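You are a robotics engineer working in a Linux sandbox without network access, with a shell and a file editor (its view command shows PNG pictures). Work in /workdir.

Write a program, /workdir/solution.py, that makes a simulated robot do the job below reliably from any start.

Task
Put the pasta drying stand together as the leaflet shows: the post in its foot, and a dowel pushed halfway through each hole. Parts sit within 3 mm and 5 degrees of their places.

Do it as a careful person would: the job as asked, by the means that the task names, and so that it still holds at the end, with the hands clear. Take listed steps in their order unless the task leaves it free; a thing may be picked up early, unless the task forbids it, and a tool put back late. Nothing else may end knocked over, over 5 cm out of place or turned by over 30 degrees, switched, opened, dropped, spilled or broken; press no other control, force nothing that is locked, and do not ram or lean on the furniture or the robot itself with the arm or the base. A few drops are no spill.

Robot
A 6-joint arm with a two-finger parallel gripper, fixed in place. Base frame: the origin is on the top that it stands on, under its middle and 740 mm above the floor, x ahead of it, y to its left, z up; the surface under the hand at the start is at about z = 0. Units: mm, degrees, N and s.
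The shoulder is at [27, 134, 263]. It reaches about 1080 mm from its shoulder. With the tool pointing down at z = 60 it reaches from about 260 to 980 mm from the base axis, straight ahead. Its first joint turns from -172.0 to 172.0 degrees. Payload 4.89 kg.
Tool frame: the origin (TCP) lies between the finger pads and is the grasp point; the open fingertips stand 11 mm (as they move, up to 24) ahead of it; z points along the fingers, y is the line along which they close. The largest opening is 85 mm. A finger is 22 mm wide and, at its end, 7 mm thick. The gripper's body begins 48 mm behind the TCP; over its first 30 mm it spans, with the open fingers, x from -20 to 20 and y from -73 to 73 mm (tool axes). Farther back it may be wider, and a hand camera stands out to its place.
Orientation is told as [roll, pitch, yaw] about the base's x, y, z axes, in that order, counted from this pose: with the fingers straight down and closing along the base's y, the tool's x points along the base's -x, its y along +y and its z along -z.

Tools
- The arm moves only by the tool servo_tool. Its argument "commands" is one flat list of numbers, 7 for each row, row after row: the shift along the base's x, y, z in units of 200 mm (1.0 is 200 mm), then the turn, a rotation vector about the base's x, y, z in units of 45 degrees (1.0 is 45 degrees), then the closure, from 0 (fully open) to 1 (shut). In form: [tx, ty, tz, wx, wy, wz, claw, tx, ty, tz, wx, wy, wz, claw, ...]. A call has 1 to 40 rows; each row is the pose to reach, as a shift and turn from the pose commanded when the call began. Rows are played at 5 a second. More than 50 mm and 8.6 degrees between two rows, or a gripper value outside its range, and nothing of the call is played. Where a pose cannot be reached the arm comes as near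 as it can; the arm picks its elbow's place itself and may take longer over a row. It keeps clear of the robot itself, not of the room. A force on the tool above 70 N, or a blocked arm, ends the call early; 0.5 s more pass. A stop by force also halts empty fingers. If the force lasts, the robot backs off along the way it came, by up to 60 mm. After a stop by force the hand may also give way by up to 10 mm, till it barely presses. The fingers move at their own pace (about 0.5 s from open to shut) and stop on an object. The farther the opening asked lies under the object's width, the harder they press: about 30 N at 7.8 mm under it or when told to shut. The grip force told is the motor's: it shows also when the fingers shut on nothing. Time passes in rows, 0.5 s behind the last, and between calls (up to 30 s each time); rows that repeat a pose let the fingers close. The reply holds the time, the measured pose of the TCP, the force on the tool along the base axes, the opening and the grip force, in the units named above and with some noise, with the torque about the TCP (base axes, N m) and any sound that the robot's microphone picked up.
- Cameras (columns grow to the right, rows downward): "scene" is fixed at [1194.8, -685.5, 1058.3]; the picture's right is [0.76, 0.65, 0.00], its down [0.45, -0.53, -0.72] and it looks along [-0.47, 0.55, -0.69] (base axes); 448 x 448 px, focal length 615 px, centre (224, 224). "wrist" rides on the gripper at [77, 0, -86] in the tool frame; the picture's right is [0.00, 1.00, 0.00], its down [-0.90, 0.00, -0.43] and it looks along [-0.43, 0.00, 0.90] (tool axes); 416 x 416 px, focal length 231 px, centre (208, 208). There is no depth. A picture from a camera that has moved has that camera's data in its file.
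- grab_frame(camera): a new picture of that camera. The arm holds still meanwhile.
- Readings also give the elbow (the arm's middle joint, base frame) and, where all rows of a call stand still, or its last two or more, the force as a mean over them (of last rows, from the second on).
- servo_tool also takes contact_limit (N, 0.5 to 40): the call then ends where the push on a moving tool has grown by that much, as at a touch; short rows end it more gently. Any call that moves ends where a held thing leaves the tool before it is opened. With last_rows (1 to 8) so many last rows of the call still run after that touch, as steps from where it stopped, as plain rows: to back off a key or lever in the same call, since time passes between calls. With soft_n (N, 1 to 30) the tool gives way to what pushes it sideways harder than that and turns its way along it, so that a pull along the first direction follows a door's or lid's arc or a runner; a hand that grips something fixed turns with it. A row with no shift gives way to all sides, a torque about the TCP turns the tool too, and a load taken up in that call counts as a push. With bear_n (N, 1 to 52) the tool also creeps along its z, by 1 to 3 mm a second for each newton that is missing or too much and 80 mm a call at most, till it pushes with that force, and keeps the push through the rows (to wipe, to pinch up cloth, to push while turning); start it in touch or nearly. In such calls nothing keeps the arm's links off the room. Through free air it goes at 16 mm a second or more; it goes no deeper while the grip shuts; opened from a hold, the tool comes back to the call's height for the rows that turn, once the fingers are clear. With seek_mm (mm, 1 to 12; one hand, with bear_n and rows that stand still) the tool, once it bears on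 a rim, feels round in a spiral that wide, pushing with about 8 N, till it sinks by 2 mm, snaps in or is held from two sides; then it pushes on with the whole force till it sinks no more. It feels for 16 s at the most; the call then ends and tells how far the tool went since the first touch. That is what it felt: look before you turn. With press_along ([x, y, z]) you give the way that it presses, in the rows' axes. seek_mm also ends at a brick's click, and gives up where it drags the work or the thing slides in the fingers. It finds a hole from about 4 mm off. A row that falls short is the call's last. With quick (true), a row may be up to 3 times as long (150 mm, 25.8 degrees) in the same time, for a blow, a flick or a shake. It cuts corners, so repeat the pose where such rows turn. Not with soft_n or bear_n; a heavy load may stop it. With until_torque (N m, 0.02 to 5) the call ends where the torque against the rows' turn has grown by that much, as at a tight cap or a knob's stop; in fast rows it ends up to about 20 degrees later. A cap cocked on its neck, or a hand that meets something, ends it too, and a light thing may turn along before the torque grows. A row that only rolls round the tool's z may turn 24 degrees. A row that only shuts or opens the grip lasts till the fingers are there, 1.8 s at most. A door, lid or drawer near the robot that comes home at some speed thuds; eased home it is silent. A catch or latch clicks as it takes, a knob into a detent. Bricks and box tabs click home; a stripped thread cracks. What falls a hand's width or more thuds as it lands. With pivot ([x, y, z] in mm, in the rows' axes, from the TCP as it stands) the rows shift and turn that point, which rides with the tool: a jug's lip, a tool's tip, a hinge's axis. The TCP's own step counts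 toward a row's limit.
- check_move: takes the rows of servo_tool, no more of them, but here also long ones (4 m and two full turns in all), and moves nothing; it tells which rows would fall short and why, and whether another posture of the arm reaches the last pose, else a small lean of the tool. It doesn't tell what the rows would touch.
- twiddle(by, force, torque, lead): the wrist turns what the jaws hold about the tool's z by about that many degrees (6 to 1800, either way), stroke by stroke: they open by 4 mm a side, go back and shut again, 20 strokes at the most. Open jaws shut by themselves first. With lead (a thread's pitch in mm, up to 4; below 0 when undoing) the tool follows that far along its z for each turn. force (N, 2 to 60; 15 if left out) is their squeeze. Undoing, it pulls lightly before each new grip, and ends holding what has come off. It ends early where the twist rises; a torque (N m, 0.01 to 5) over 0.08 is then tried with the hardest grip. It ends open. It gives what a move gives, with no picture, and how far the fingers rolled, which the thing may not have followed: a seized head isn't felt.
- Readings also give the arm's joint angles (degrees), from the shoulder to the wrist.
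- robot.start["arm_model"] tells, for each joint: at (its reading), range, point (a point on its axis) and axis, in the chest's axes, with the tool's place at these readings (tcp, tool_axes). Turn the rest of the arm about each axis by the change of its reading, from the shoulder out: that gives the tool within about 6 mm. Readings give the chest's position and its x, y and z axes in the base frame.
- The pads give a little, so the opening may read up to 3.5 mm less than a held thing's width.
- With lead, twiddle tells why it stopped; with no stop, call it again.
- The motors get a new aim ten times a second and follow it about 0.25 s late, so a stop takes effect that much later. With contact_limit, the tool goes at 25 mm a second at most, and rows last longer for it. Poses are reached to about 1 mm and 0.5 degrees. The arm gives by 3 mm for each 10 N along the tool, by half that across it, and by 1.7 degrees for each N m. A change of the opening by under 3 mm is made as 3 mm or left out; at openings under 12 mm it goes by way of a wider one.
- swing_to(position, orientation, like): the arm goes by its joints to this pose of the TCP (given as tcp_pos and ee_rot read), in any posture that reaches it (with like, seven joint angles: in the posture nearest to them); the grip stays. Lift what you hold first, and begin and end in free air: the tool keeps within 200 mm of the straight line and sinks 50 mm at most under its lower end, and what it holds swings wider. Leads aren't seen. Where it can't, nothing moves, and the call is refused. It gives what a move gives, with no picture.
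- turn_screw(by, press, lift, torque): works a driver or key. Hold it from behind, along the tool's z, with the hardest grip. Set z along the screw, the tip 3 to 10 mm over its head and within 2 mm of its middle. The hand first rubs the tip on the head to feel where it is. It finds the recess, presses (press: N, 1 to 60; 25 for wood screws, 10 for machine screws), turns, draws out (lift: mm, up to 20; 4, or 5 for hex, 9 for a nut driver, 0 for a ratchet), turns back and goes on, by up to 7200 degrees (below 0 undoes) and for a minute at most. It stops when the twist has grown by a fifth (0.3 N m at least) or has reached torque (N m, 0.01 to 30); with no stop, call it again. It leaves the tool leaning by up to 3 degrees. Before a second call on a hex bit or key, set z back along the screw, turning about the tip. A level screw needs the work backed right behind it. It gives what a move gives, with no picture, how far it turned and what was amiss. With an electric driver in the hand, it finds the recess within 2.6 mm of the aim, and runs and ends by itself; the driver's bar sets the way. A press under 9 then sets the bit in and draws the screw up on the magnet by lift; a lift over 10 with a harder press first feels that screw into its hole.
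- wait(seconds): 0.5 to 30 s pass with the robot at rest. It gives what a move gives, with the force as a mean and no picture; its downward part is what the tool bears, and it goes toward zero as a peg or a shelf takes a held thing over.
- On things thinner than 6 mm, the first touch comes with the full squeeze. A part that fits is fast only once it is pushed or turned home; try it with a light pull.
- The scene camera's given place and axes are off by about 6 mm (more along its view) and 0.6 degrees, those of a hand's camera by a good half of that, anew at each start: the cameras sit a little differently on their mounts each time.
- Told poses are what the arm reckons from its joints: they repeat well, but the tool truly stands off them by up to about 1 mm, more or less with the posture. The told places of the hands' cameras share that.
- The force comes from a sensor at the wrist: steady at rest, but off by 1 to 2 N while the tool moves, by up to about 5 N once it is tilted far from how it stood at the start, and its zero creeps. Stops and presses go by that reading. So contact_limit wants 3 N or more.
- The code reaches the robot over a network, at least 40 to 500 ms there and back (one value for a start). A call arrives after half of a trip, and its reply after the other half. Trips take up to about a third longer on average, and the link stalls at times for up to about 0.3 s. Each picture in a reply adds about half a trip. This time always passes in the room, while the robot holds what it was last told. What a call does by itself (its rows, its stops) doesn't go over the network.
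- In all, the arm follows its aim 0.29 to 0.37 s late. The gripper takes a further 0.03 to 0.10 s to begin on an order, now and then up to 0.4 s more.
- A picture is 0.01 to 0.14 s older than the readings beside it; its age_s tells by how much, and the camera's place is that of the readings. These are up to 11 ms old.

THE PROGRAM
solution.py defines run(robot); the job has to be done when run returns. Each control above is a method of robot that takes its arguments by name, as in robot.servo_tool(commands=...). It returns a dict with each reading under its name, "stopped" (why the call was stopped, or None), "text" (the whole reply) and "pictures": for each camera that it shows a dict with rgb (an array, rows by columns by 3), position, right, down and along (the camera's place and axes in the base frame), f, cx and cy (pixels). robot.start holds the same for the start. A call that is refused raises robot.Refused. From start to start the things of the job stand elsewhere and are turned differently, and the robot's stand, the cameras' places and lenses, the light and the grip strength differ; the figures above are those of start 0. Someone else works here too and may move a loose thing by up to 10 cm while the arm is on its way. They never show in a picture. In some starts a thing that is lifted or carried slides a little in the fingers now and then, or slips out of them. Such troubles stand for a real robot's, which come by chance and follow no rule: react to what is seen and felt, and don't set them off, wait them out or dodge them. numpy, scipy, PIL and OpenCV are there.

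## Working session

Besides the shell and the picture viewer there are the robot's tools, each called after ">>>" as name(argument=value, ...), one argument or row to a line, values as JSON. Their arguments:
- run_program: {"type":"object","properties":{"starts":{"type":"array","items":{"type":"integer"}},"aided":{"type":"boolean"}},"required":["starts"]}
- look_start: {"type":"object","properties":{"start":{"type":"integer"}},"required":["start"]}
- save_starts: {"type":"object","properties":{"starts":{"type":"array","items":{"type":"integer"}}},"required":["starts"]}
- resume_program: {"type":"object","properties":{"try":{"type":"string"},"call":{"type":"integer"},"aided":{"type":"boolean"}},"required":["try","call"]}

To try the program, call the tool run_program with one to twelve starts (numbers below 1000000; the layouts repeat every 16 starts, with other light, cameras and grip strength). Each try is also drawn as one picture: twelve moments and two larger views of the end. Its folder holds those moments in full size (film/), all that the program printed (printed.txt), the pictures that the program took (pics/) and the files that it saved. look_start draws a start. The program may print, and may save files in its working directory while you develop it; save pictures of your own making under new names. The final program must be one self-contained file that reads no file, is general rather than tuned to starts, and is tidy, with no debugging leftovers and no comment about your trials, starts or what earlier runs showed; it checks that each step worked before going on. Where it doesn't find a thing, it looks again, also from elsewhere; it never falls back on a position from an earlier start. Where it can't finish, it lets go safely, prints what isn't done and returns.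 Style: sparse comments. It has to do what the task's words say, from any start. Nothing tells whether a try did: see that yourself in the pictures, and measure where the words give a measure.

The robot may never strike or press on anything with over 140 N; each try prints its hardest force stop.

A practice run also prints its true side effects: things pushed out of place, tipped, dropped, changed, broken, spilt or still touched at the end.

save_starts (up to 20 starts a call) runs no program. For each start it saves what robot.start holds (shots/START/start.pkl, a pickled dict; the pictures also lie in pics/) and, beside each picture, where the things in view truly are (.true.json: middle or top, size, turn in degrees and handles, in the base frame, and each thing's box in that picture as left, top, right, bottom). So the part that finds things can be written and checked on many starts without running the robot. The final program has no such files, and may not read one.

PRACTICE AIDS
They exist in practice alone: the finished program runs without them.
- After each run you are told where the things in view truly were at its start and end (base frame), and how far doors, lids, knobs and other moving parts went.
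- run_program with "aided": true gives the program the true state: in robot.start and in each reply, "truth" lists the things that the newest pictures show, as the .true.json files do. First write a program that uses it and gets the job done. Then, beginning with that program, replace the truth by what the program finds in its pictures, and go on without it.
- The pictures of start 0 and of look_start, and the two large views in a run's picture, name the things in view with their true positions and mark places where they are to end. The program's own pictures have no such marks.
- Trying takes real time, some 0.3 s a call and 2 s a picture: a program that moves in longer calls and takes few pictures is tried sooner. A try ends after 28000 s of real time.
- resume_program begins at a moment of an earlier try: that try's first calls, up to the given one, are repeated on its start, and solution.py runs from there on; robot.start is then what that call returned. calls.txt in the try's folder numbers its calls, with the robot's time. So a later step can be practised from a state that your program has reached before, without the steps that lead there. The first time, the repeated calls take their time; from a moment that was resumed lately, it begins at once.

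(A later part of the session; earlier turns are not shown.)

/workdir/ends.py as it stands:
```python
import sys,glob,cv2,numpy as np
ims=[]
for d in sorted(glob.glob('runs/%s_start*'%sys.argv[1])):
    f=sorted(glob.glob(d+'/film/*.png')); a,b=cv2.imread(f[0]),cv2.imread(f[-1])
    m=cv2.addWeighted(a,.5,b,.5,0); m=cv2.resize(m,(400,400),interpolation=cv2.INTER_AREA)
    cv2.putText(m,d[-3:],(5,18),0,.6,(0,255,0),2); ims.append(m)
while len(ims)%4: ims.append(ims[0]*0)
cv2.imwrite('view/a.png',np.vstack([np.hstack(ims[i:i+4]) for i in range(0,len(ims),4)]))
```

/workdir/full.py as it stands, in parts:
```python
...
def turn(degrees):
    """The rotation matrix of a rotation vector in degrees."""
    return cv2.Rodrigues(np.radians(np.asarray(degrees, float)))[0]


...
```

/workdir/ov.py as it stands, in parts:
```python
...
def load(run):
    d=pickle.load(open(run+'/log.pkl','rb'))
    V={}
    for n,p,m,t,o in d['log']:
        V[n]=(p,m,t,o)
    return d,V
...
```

View /workdir/view/a.png

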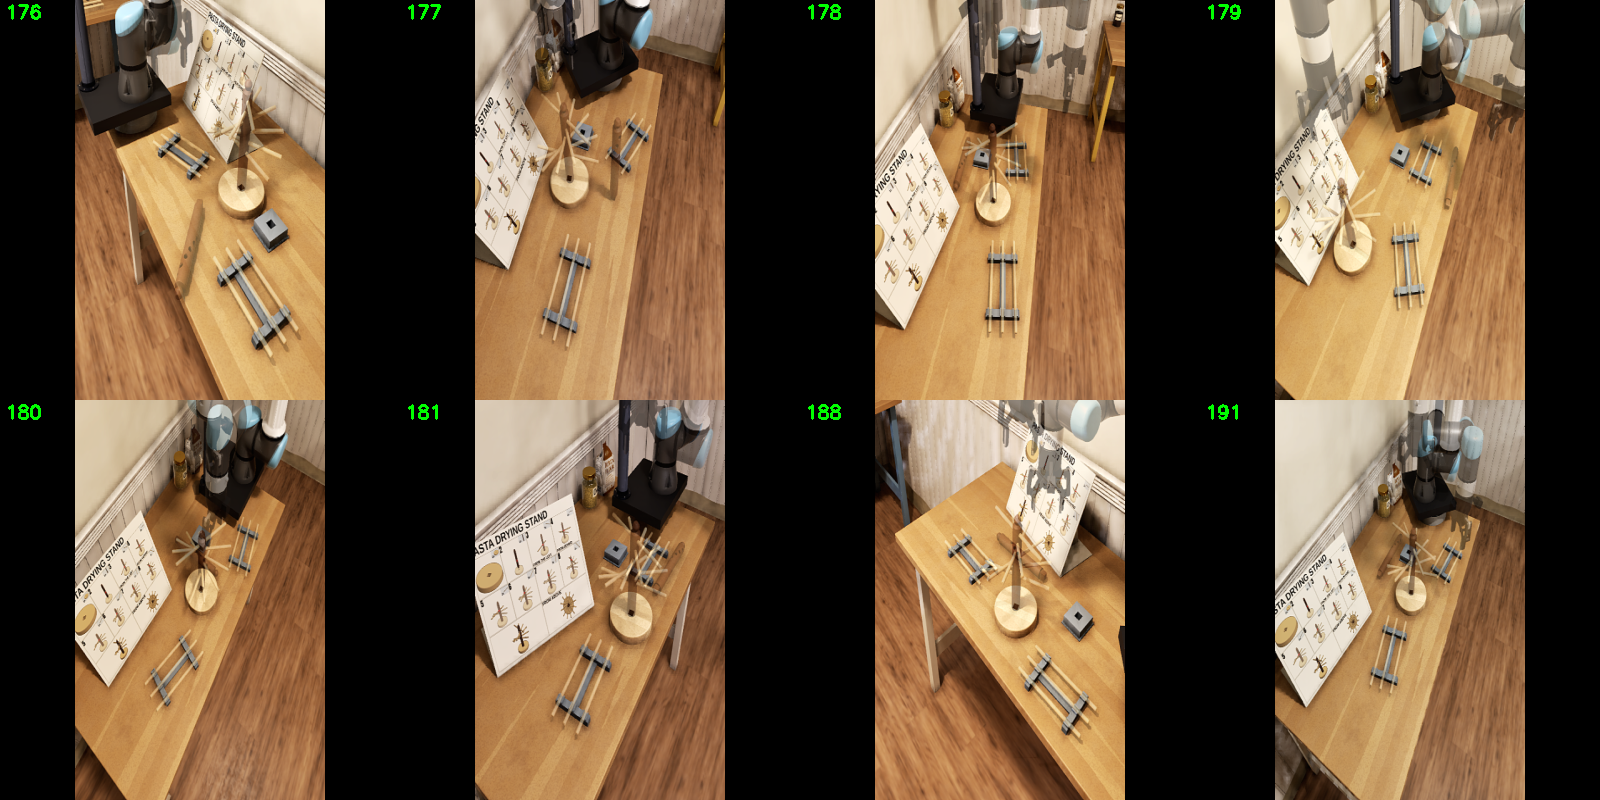

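>>> run_program(
  starts=[182,183,184,185,186,187,189,190],
)

```text
start 182: the program ran to its end; ended at 795 s after 330 calls; force stops 0; side effects: none; picture: runs/053_start182/film.png
truly, at the start (base frame, mm): round foot middle [222.0, -566.0, 14.0], turned 86.0 degrees; drilled post middle [-28.0, -589.0, 17.0], turned 79.0 degrees; dowel middle [254.0, -821.0, 21.0], turned 119.0 degrees; dowel middle [213.0, -844.0, 21.0], turned 119.0 degrees; dowel middle [174.0, -866.0, 21.0], turned 119.0 degrees; dowel middle [188.0, -291.0, 21.0], turned 100.0 degrees; dowel middle [142.0, -300.0, 21.0], turned 100.0 degrees; dowel middle [98.0, -308.0, 21.0], turned 100.0 degrees; dowel rest middle [142.0, -300.0, 11.0], turned 100.0 degrees; post block middle [-5.0, -360.0, 13.0], turned 90.0 degrees
truly, at the end (base frame, mm): round foot middle [222.0, -566.0, 14.0], turned 86.0 degrees; drilled post middle [222.0, -566.0, 148.0], turned -4.0 degrees; dowel middle [222.0, -565.0, 200.0], turned 86.0 degrees; dowel middle [222.0, -565.0, 224.0], turned -64.0 degrees; dowel middle [222.0, -565.0, 248.0], turned -34.0 degrees; dowel middle [222.0, -566.0, 176.0], turned 56.0 degrees; dowel middle [221.0, -566.0, 152.0], turned 26.0 degrees; dowel middle [222.0, -566.0, 128.0], turned 177.0 degrees
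The stand is assembled.

start 183: the program ran to its end; ended at 700 s after 340 calls; force stops 0; side effects: none; picture: runs/053_start183/film.png
truly, at the start (base frame, mm): round foot middle [555.0, 16.0, 14.0], turned -73.0 degrees; drilled post middle [448.0, -201.0, 17.0], turned 46.0 degrees; dowel middle [809.0, 246.0, 21.0], turned -163.0 degrees; dowel middle [823.0, 201.0, 21.0], turned -163.0 degrees; dowel middle [836.0, 158.0, 21.0], turned -163.0 degrees; dowel middle [354.0, 277.0, 21.0], turned 165.0 degrees; dowel middle [342.0, 232.0, 21.0], turned 165.0 degrees; dowel middle [330.0, 189.0, 21.0], turned 165.0 degrees; post block middle [360.0, -5.0, 13.0], turned 180.0 degrees; orzo jar middle [170.0, -295.0, 63.0], turned -170.0 degrees; leaflet middle [826.0, -249.0, 133.0], turned -180.0 degrees
truly, at the end (base frame, mm): round foot middle [555.0, 15.0, 14.0], turned -73.0 degrees; drilled post middle [555.0, 15.0, 148.0], turned -73.0 degrees; dowel middle [555.0, 15.0, 128.0], turned 107.0 degrees; dowel middle [555.0, 16.0, 152.0], turned -43.0 degrees; dowel middle [554.0, 16.0, 176.0], turned -13.0 degrees; dowel middle [554.0, 15.0, 200.0], turned -163.0 degrees; dowel middle [555.0, 16.0, 224.0], turned 47.0 degrees; dowel middle [555.0, 16.0, 248.0], turned 77.0 degrees
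The stand is assembled.

start 184: the program ran to its end; ended at 871 s after 411 calls; force stops 0; side effects: none; picture: runs/053_start184/film.png
truly, at the start (base frame, mm): round foot middle [5.0, -553.0, 14.0], turned -92.0 degrees; drilled post middle [267.0, -344.0, 17.0], turned 9.0 degrees; dowel middle [132.0, -839.0, 21.0], turned 89.0 degrees; dowel middle [85.0, -838.0, 21.0], turned 89.0 degrees; dowel middle [40.0, -837.0, 21.0], turned 89.0 degrees; dowel middle [183.0, -294.0, 21.0], turned 90.0 degrees; dowel middle [136.0, -294.0, 21.0], turned 90.0 degrees; dowel middle [91.0, -294.0, 21.0], turned 90.0 degrees; dowel rest middle [136.0, -294.0, 11.0], turned 90.0 degrees; post block middle [-5.0, -360.0, 13.0], turned 90.0 degrees
truly, at the end (base frame, mm): round foot middle [-3.0, -555.0, 14.0], turned -93.0 degrees; drilled post middle [-3.0, -555.0, 148.0], turned -93.0 degrees; dowel middle [-3.0, -555.0, 128.0], turned -95.0 degrees; dowel middle [-1.0, -555.0, 200.0], turned 176.0 degrees; dowel middle [-4.0, -555.0, 224.0], turned -153.0 degrees; dowel middle [-3.0, -556.0, 248.0], turned -124.0 degrees; dowel middle [-3.0, -555.0, 176.0], turned 146.0 degrees; dowel middle [-3.0, -554.0, 152.0], turned 116.0 degrees; leaflet middle [-198.0, -654.0, 133.0], turned 90.0 degrees
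The stand is assembled.

start 185: the program ran to its end; ended at 895 s after 369 calls; force stops 0; side effects: none; picture: runs/053_start185/film.png
truly, at the start (base frame, mm): round foot middle [143.0, -531.0, 14.0], turned 83.0 degrees; drilled post middle [-53.0, -414.0, 17.0], turned -152.0 degrees; dowel middle [267.0, -788.0, 21.0], turned 81.0 degrees; dowel middle [220.0, -780.0, 21.0], turned 81.0 degrees; dowel middle [176.0, -773.0, 21.0], turned 81.0 degrees; dowel middle [273.0, -235.0, 21.0], turned 84.0 degrees; dowel middle [226.0, -230.0, 21.0], turned 84.0 degrees; dowel middle [182.0, -225.0, 21.0], turned 84.0 degrees; post block middle [-5.0, -310.0, 13.0], turned 90.0 degrees; leaflet middle [-164.0, -838.0, 133.0], turned 102.0 degrees; dowel rest middle [221.0, -780.0, 11.0], turned 81.0 degrees
truly, at the end (base frame, mm): round foot middle [143.0, -531.0, 14.0], turned 83.0 degrees; drilled post middle [143.0, -531.0, 148.0], turned -97.0 degrees; dowel middle [144.0, -532.0, 128.0], turned -97.0 degrees; dowel middle [143.0, -531.0, 176.0], turned 143.0 degrees; dowel middle [143.0, -531.0, 200.0], turned 174.0 degrees; dowel middle [143.0, -532.0, 248.0], turned -127.0 degrees; dowel middle [142.0, -531.0, 224.0], turned -157.0 degrees; dowel middle [144.0, -532.0, 152.0], turned 113.0 degrees
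The stand is assembled.

start 186: the program ran to its end; ended at 1302 s after 529 calls; force stops 0; side effects: none; picture: runs/053_start186/film.png
truly, at the start (base frame, mm): round foot middle [537.0, -108.0, 14.0], turned -83.0 degrees; drilled post middle [686.0, -30.0, 17.0], turned 165.0 degrees; dowel middle [312.0, -385.0, 21.0], turned -10.0 degrees; dowel middle [320.0, -339.0, 21.0], turned -10.0 degrees; dowel middle [328.0, -295.0, 21.0], turned -10.0 degrees; dowel middle [854.0, -313.0, 21.0], turned -9.0 degrees; dowel middle [861.0, -266.0, 21.0], turned -9.0 degrees; dowel middle [869.0, -222.0, 21.0], turned -9.0 degrees; orzo jar middle [930.0, 195.0, 63.0], turned 10.0 degrees; post block middle [740.0, -95.0, 13.0], turned 0.0 degrees; leaflet middle [372.0, 115.0, 133.0], turned -3.0 degrees
truly, at the end (base frame, mm): round foot middle [540.0, -128.0, 14.0], turned -81.0 degrees; drilled post middle [540.0, -128.0, 148.0], turned -81.0 degrees; dowel middle [540.0, -128.0, 248.0], turned -111.0 degrees; dowel middle [540.0, -128.0, 200.0], turned 9.0 degrees; dowel middle [540.0, -127.0, 152.0], turned -51.0 degrees; dowel middle [540.0, -128.0, 224.0], turned -141.0 degrees; dowel middle [540.0, -128.0, 176.0], turned 159.0 degrees; dowel middle [540.0, -127.0, 128.0], turned 100.0 degrees
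last check: the stand does not stay true
The stand is assembled.

start 187: the program ran to its end; ended at 721 s after 336 calls; force stops 0; side effects: none; picture: runs/053_start187/film.png
truly, at the start (base frame, mm): round foot middle [7.0, -538.0, 14.0], turned 91.0 degrees; drilled post middle [173.0, -525.0, 17.0], turned 50.0 degrees; dowel middle [106.0, -777.0, 21.0], turned 102.0 degrees; dowel middle [59.0, -787.0, 21.0], turned 102.0 degrees; dowel middle [16.0, -796.0, 21.0], turned 102.0 degrees; dowel middle [293.0, -280.0, 21.0], turned 86.0 degrees; dowel middle [246.0, -277.0, 21.0], turned 86.0 degrees; dowel middle [201.0, -274.0, 21.0], turned 86.0 degrees; dowel rest middle [247.0, -277.0, 11.0], turned 86.0 degrees
truly, at the end (base frame, mm): round foot middle [-2.0, -533.0, 14.0], turned 92.0 degrees; drilled post middle [-2.0, -533.0, 148.0], turned -88.0 degrees; dowel middle [-2.0, -532.0, 176.0], turned 152.0 degrees; dowel middle [-2.0, -532.0, 152.0], turned 122.0 degrees; dowel middle [-1.0, -533.0, 128.0], turned 92.0 degrees; dowel middle [-2.0, -532.0, 248.0], turned -119.0 degrees; dowel middle [-2.0, -532.0, 224.0], turned -148.0 degrees; dowel middle [-2.0, -532.0, 200.0], turned -178.0 degrees
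The stand is assembled.

start 189: the program ran to its end; ended at 707 s after 343 calls; force stops 0; side effects: none; picture: runs/053_start189/film.png
truly, at the start (base frame, mm): round foot middle [562.0, 171.0, 14.0], turned -157.0 degrees; drilled post middle [582.0, -15.0, 17.0], turned -78.0 degrees; dowel middle [863.0, 145.0, 21.0], turned -174.0 degrees; dowel middle [867.0, 98.0, 21.0], turned -174.0 degrees; dowel middle [872.0, 53.0, 21.0], turned -174.0 degrees; dowel middle [303.0, 291.0, 21.0], turned 175.0 degrees; dowel middle [299.0, 244.0, 21.0], turned 175.0 degrees; dowel middle [296.0, 199.0, 21.0], turned 175.0 degrees; leaflet middle [705.0, -216.0, 133.0], turned -176.0 degrees; orzo jar middle [170.0, -295.0, 63.0], turned -170.0 degrees; post block middle [360.0, -5.0, 13.0], turned 180.0 degrees
truly, at the end (base frame, mm): round foot middle [562.0, 170.0, 14.0], turned -149.0 degrees; drilled post middle [562.0, 170.0, 148.0], turned -149.0 degrees; dowel middle [561.0, 169.0, 128.0], turned 31.0 degrees; dowel middle [562.0, 170.0, 152.0], turned -119.0 degrees; dowel middle [562.0, 170.0, 200.0], turned -59.0 degrees; dowel middle [562.0, 170.0, 248.0], turned 1.0 degrees; dowel middle [562.0, 170.0, 224.0], turned 151.0 degrees; dowel middle [562.0, 170.0, 176.0], turned 91.0 degrees
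The stand is assembled.

start 190: the program ran to its end; ended at 1103 s after 433 calls; force stops 0; side effects: none; picture: runs/053_start190/film.png
truly, at the start (base frame, mm): round foot middle [533.0, -296.0, 14.0], turned -22.0 degrees; drilled post middle [780.0, -345.0, 17.0], turned 71.0 degrees; dowel middle [271.0, -396.0, 21.0], turned 3.0 degrees; dowel middle [269.0, -349.0, 21.0], turned 3.0 degrees; dowel middle [267.0, -304.0, 21.0], turned 3.0 degrees; dowel middle [827.0, -277.0, 21.0], turned 2.0 degrees; dowel middle [825.0, -230.0, 21.0], turned 2.0 degrees; dowel middle [824.0, -185.0, 21.0], turned 2.0 degrees; orzo jar middle [930.0, 195.0, 63.0], turned 10.0 degrees; post block middle [740.0, -95.0, 13.0], turned 0.0 degrees; durum flour bag middle [1070.0, 185.0, 90.0], turned -8.0 degrees; dowel rest middle [825.0, -231.0, 11.0], turned 2.0 degrees; leaflet middle [418.0, 11.0, 133.0], turned -6.0 degrees
truly, at the end (base frame, mm): round foot middle [538.0, -299.0, 14.0], turned -22.0 degrees; drilled post middle [538.0, -299.0, 148.0], turned 158.0 degrees; dowel middle [539.0, -299.0, 248.0], turned 127.0 degrees; dowel middle [538.0, -299.0, 224.0], turned -82.0 degrees; dowel middle [538.0, -299.0, 200.0], turned 68.0 degrees; dowel middle [539.0, -299.0, 176.0], turned 38.0 degrees; dowel middle [539.0, -299.0, 152.0], turned 8.0 degrees; dowel middle [538.0, -299.0, 128.0], turned -21.0 degrees
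post: the tenon did not go into the socket
dowel 5: the dowel has shifted in the fingers
The stand is assembled.
```

```bash
cd /workdir && python ends.py 053; cmp solution.py full.py && cmp solution.py runs/053_start190/solution.py && echo same; grep -n -i -E "#|trial|start [0-9]|debug|earlier run" solution.py | cut -c1-150; grep -n "print(" solution.py; grep -n -E "^import|^from" solution.py
```

```text
same
11:# The parts, in mm. The post's frame: origin at its middle, z to the knob, x along the lowest hole.
19:# The holders are less warm in colour than the table by at least this much.
22:# The robot's stand.
26:# The hand, in the tool frame.
188:    # How far the first joint may turn towards the stand's mast, by the second joint's angle.
190:    # How far the second joint may lean back towards it, by the first joint's angle.
1157:    # Ways to hold a dowel: the tool's lean, the length ahead of the fingers, how near they can come to the post's axis.
1160:    # Ways to look at the foot: the tool's yaw and lean, the distance, the foot's spot in the picture.
1164:    # Where to try the tenon: along the camera's line of sight, which it judges least well, and across it.
1168:    # A dowel whose tip is this far past the post's axis stays in its hole by itself.
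1170:    # The height of the post's pivot in the socket, and its play there in degrees.
1217:    # Finding things
1357:    # Taking and letting go
1364:            # The fingertips reach forward as they shut, and would wedge on what they touch.
1446:    # The post
1666:    # The dowels
1783:            # The height of a fallen dowel is trusted only from pictures that were aimed at it.
1886:                # A dowel that has slipped out of the fingers may well have stayed in the hole.
1990:            # A tight dowel takes the post along at first, so what a nudge fell short is added to the next.
1191:                print("%s: %s" % (name, trouble))
2018:    print("Not done: " + ", ".join(undone) if undone else "The stand is assembled.")
2:import copy
3:import itertools
5:import cv2
6:import numpy as np
7:from scipy.optimize import least_squares
8:from scipy.spatial import cKDTree
9:from scipy.spatial.transform import Rotation
```

View /workdir/view/a.png

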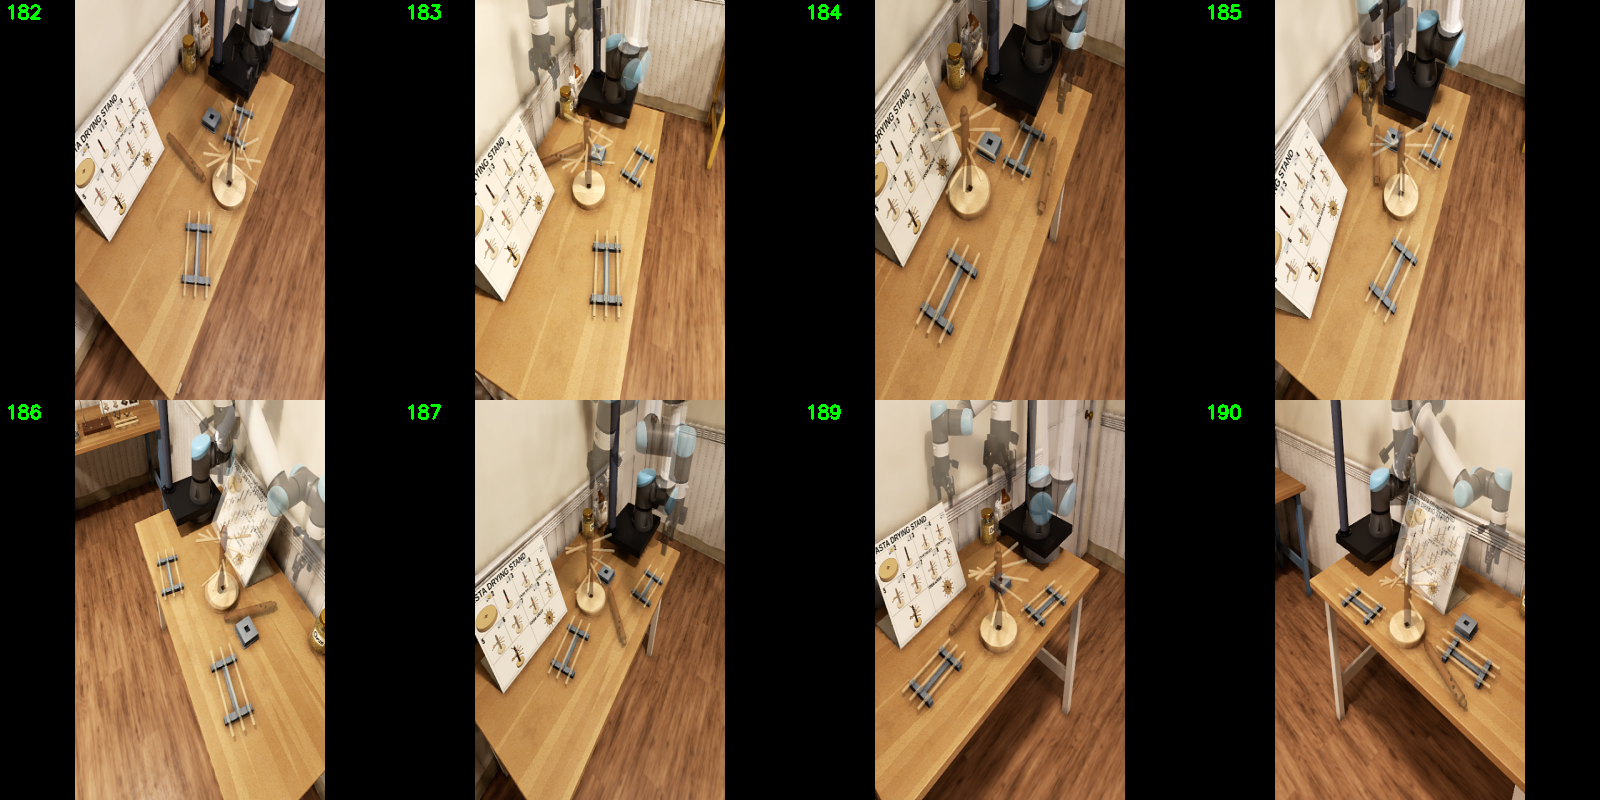

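View /workdir/runs/053_start186/film.png

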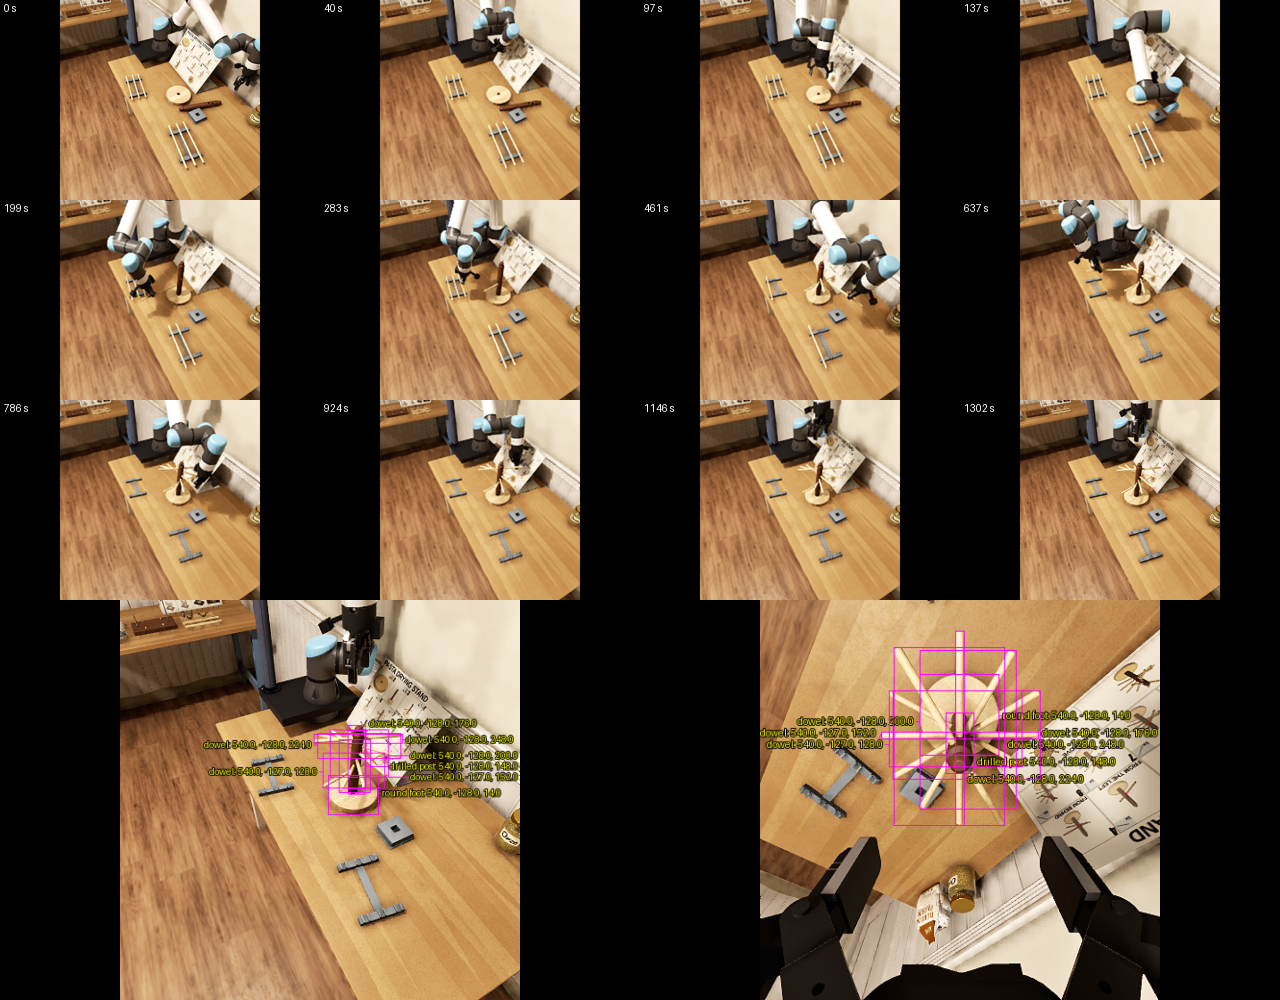

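```bash
cd /workdir && ls runs/053_start186/film | tr '\n' ' '; cat > t_lshift.py <<'E'
import json,glob,cv2,numpy as np,itertools
from full import *
for run,mid,yaw in (('053_start186',(372,115,133),-3),('053_start190',(418,11,133),-6),('053_start183',(826,-249,133),-180)):
    d='runs/'+run; c=json.load(open(d+'/pics/000_scene.json'))
    fs=[f for f in sorted(glob.glob(d+'/film/*.png')) if 'wrist' not in f]
    a,b=[cv2.imread(f,0).astype(np.float32) for f in (fs[0],fs[-1])]; k=a.shape[0]/448
    a,b=[cv2.GaussianBlur(x,(0,0),0.8)-cv2.GaussianBlur(x,(0,0),4) for x in (a,b)]
    def px(P):
        r=P-c['position']; z=r@c['along']
        return [(k*(c['f']*(r@c[n])/z+c[m])).astype(np.float32) for n,m in (('right','cx'),('down','cy'))]
    R=turn(yaw*Z); o=np.array(mid)-R@(0,96,133)
    u,s=np.meshgrid(np.linspace(-200,200,130),np.linspace(0.05,0.95,90)); L=np.stack([u,156*s,265*s],-1)
    def face(im,dx,dy,t): return np.clip(cv2.remap(im,*px(L@(turn(t*Z)@R).T+o+(dx,dy,0)),cv2.INTER_LINEAR),-20,20)
    A=face(a,0,0,0)
    def sc(p): B=face(b,*p); return (A*B).sum()/np.sqrt((A*A).sum()*(B*B).sum()+1)
    best=max(itertools.product(range(-60,61,3),range(-60,61,3),range(-14,15,2)),key=sc)
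    best=max((np.add(best,e) for e in itertools.product(range(-4,5),range(-4,5),np.arange(-2,2.1,.5))),key=sc)
    m=(turn(best[2]*Z)@R-R)@(0,96,0)+(*best[:2],0)
    print(run,fs[0][-14:],fs[-1][-14:],'middle moved %.0f mm, turned %.1f deg, match %.2f (unmoved %.2f)'%(np.linalg.norm(m),best[2],sc(best),sc((0,0,0))))
E
python t_lshift.py
```

```text
00_0s.png 01_40s.png 02_97s.png 03_137s.png 04_199s.png 05_283s.png 06_461s.png 07_637s.png 08_786s.png 09_924s.png 10_1146s.png 11_1302s.png 053_start186 film/00_0s.png m/11_1302s.png middle moved 0 mm, turned 0.0 deg, match 0.88 (unmoved 0.88)
053_start190 film/00_0s.png m/11_1103s.png middle moved 0 mm, turned 0.0 deg, match 0.90 (unmoved 0.90)
053_start183 film/00_0s.png lm/11_700s.png middle moved 0 mm, turned 0.0 deg, match 1.00 (unmoved 1.00)
```

```bash
cd /workdir && python - <<'E'
import json,glob,cv2,numpy as np
from full import *
out=[]
for run,mid,yaw in (('053_start186',(372,115,133),-3),('053_start190',(418,11,133),-6)):
    d='runs/'+run; c=json.load(open(d+'/pics/000_scene.json')); fs=sorted(glob.glob(d+'/film/*.png'))
    a=cv2.imread(fs[0]); s=cv2.imread(d+'/pics/000_scene.png'); print(a.shape,s.shape)
    R=turn(yaw*Z); P=np.array([(-210,0,0),(210,0,0),(210,156,265),(-210,156,265)])@R.T+np.array(mid)-R@(0,96,133)
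    r=P-c['position']; z=r@c['along']; p=np.stack([c['f']*(r@c[n])/z+c[m] for n,m in (('right','cx'),('down','cy'))],1).astype(np.int32)
    cv2.polylines(s,[p],True,(0,0,255),1); cv2.polylines(a,[p],True,(0,0,255),1)
    out+= [cv2.resize(s,(400,400)),cv2.resize(a,(int(400*a.shape[1]/a.shape[0]),400))]
cv2.imwrite('view/a.png',np.hstack(out))
E
```

```text
(400, 640, 3) (448, 448, 3)
(400, 640, 3) (448, 448, 3)
```

View /workdir/view/a.png

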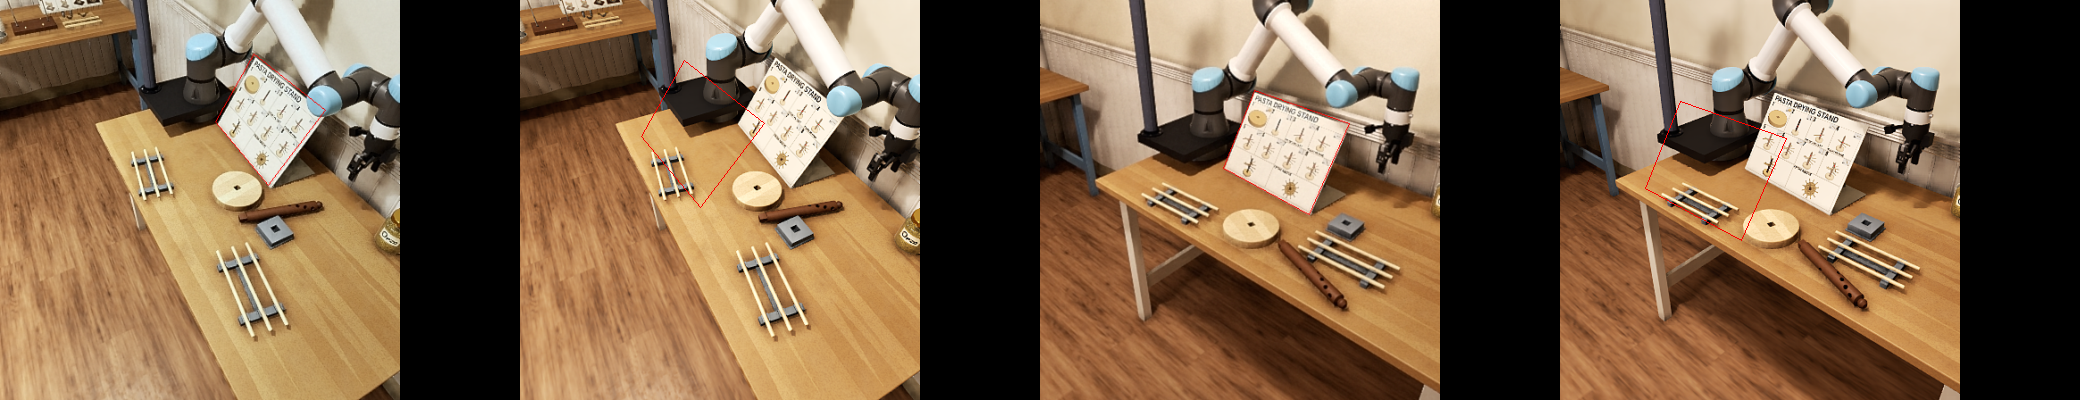

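```bash
cd /workdir && sed -i 's/cv2.imread(f,0).astype/cv2.imread(f,0)[:,120:520].astype/' t_lshift.py && python t_lshift.py; cmp solution.py final_052.py && echo "solution.py is the tested version"
```

```text
053_start186 film/00_0s.png m/11_1302s.png middle moved 28 mm, turned -3.5 deg, match 0.76 (unmoved -0.09)
053_start190 film/00_0s.png m/11_1103s.png middle moved 38 mm, turned -7.5 deg, match 0.81 (unmoved -0.01)
053_start183 film/00_0s.png lm/11_700s.png middle moved 0 mm, turned 0.0 deg, match 1.00 (unmoved 1.00)
solution.py is the tested version
```

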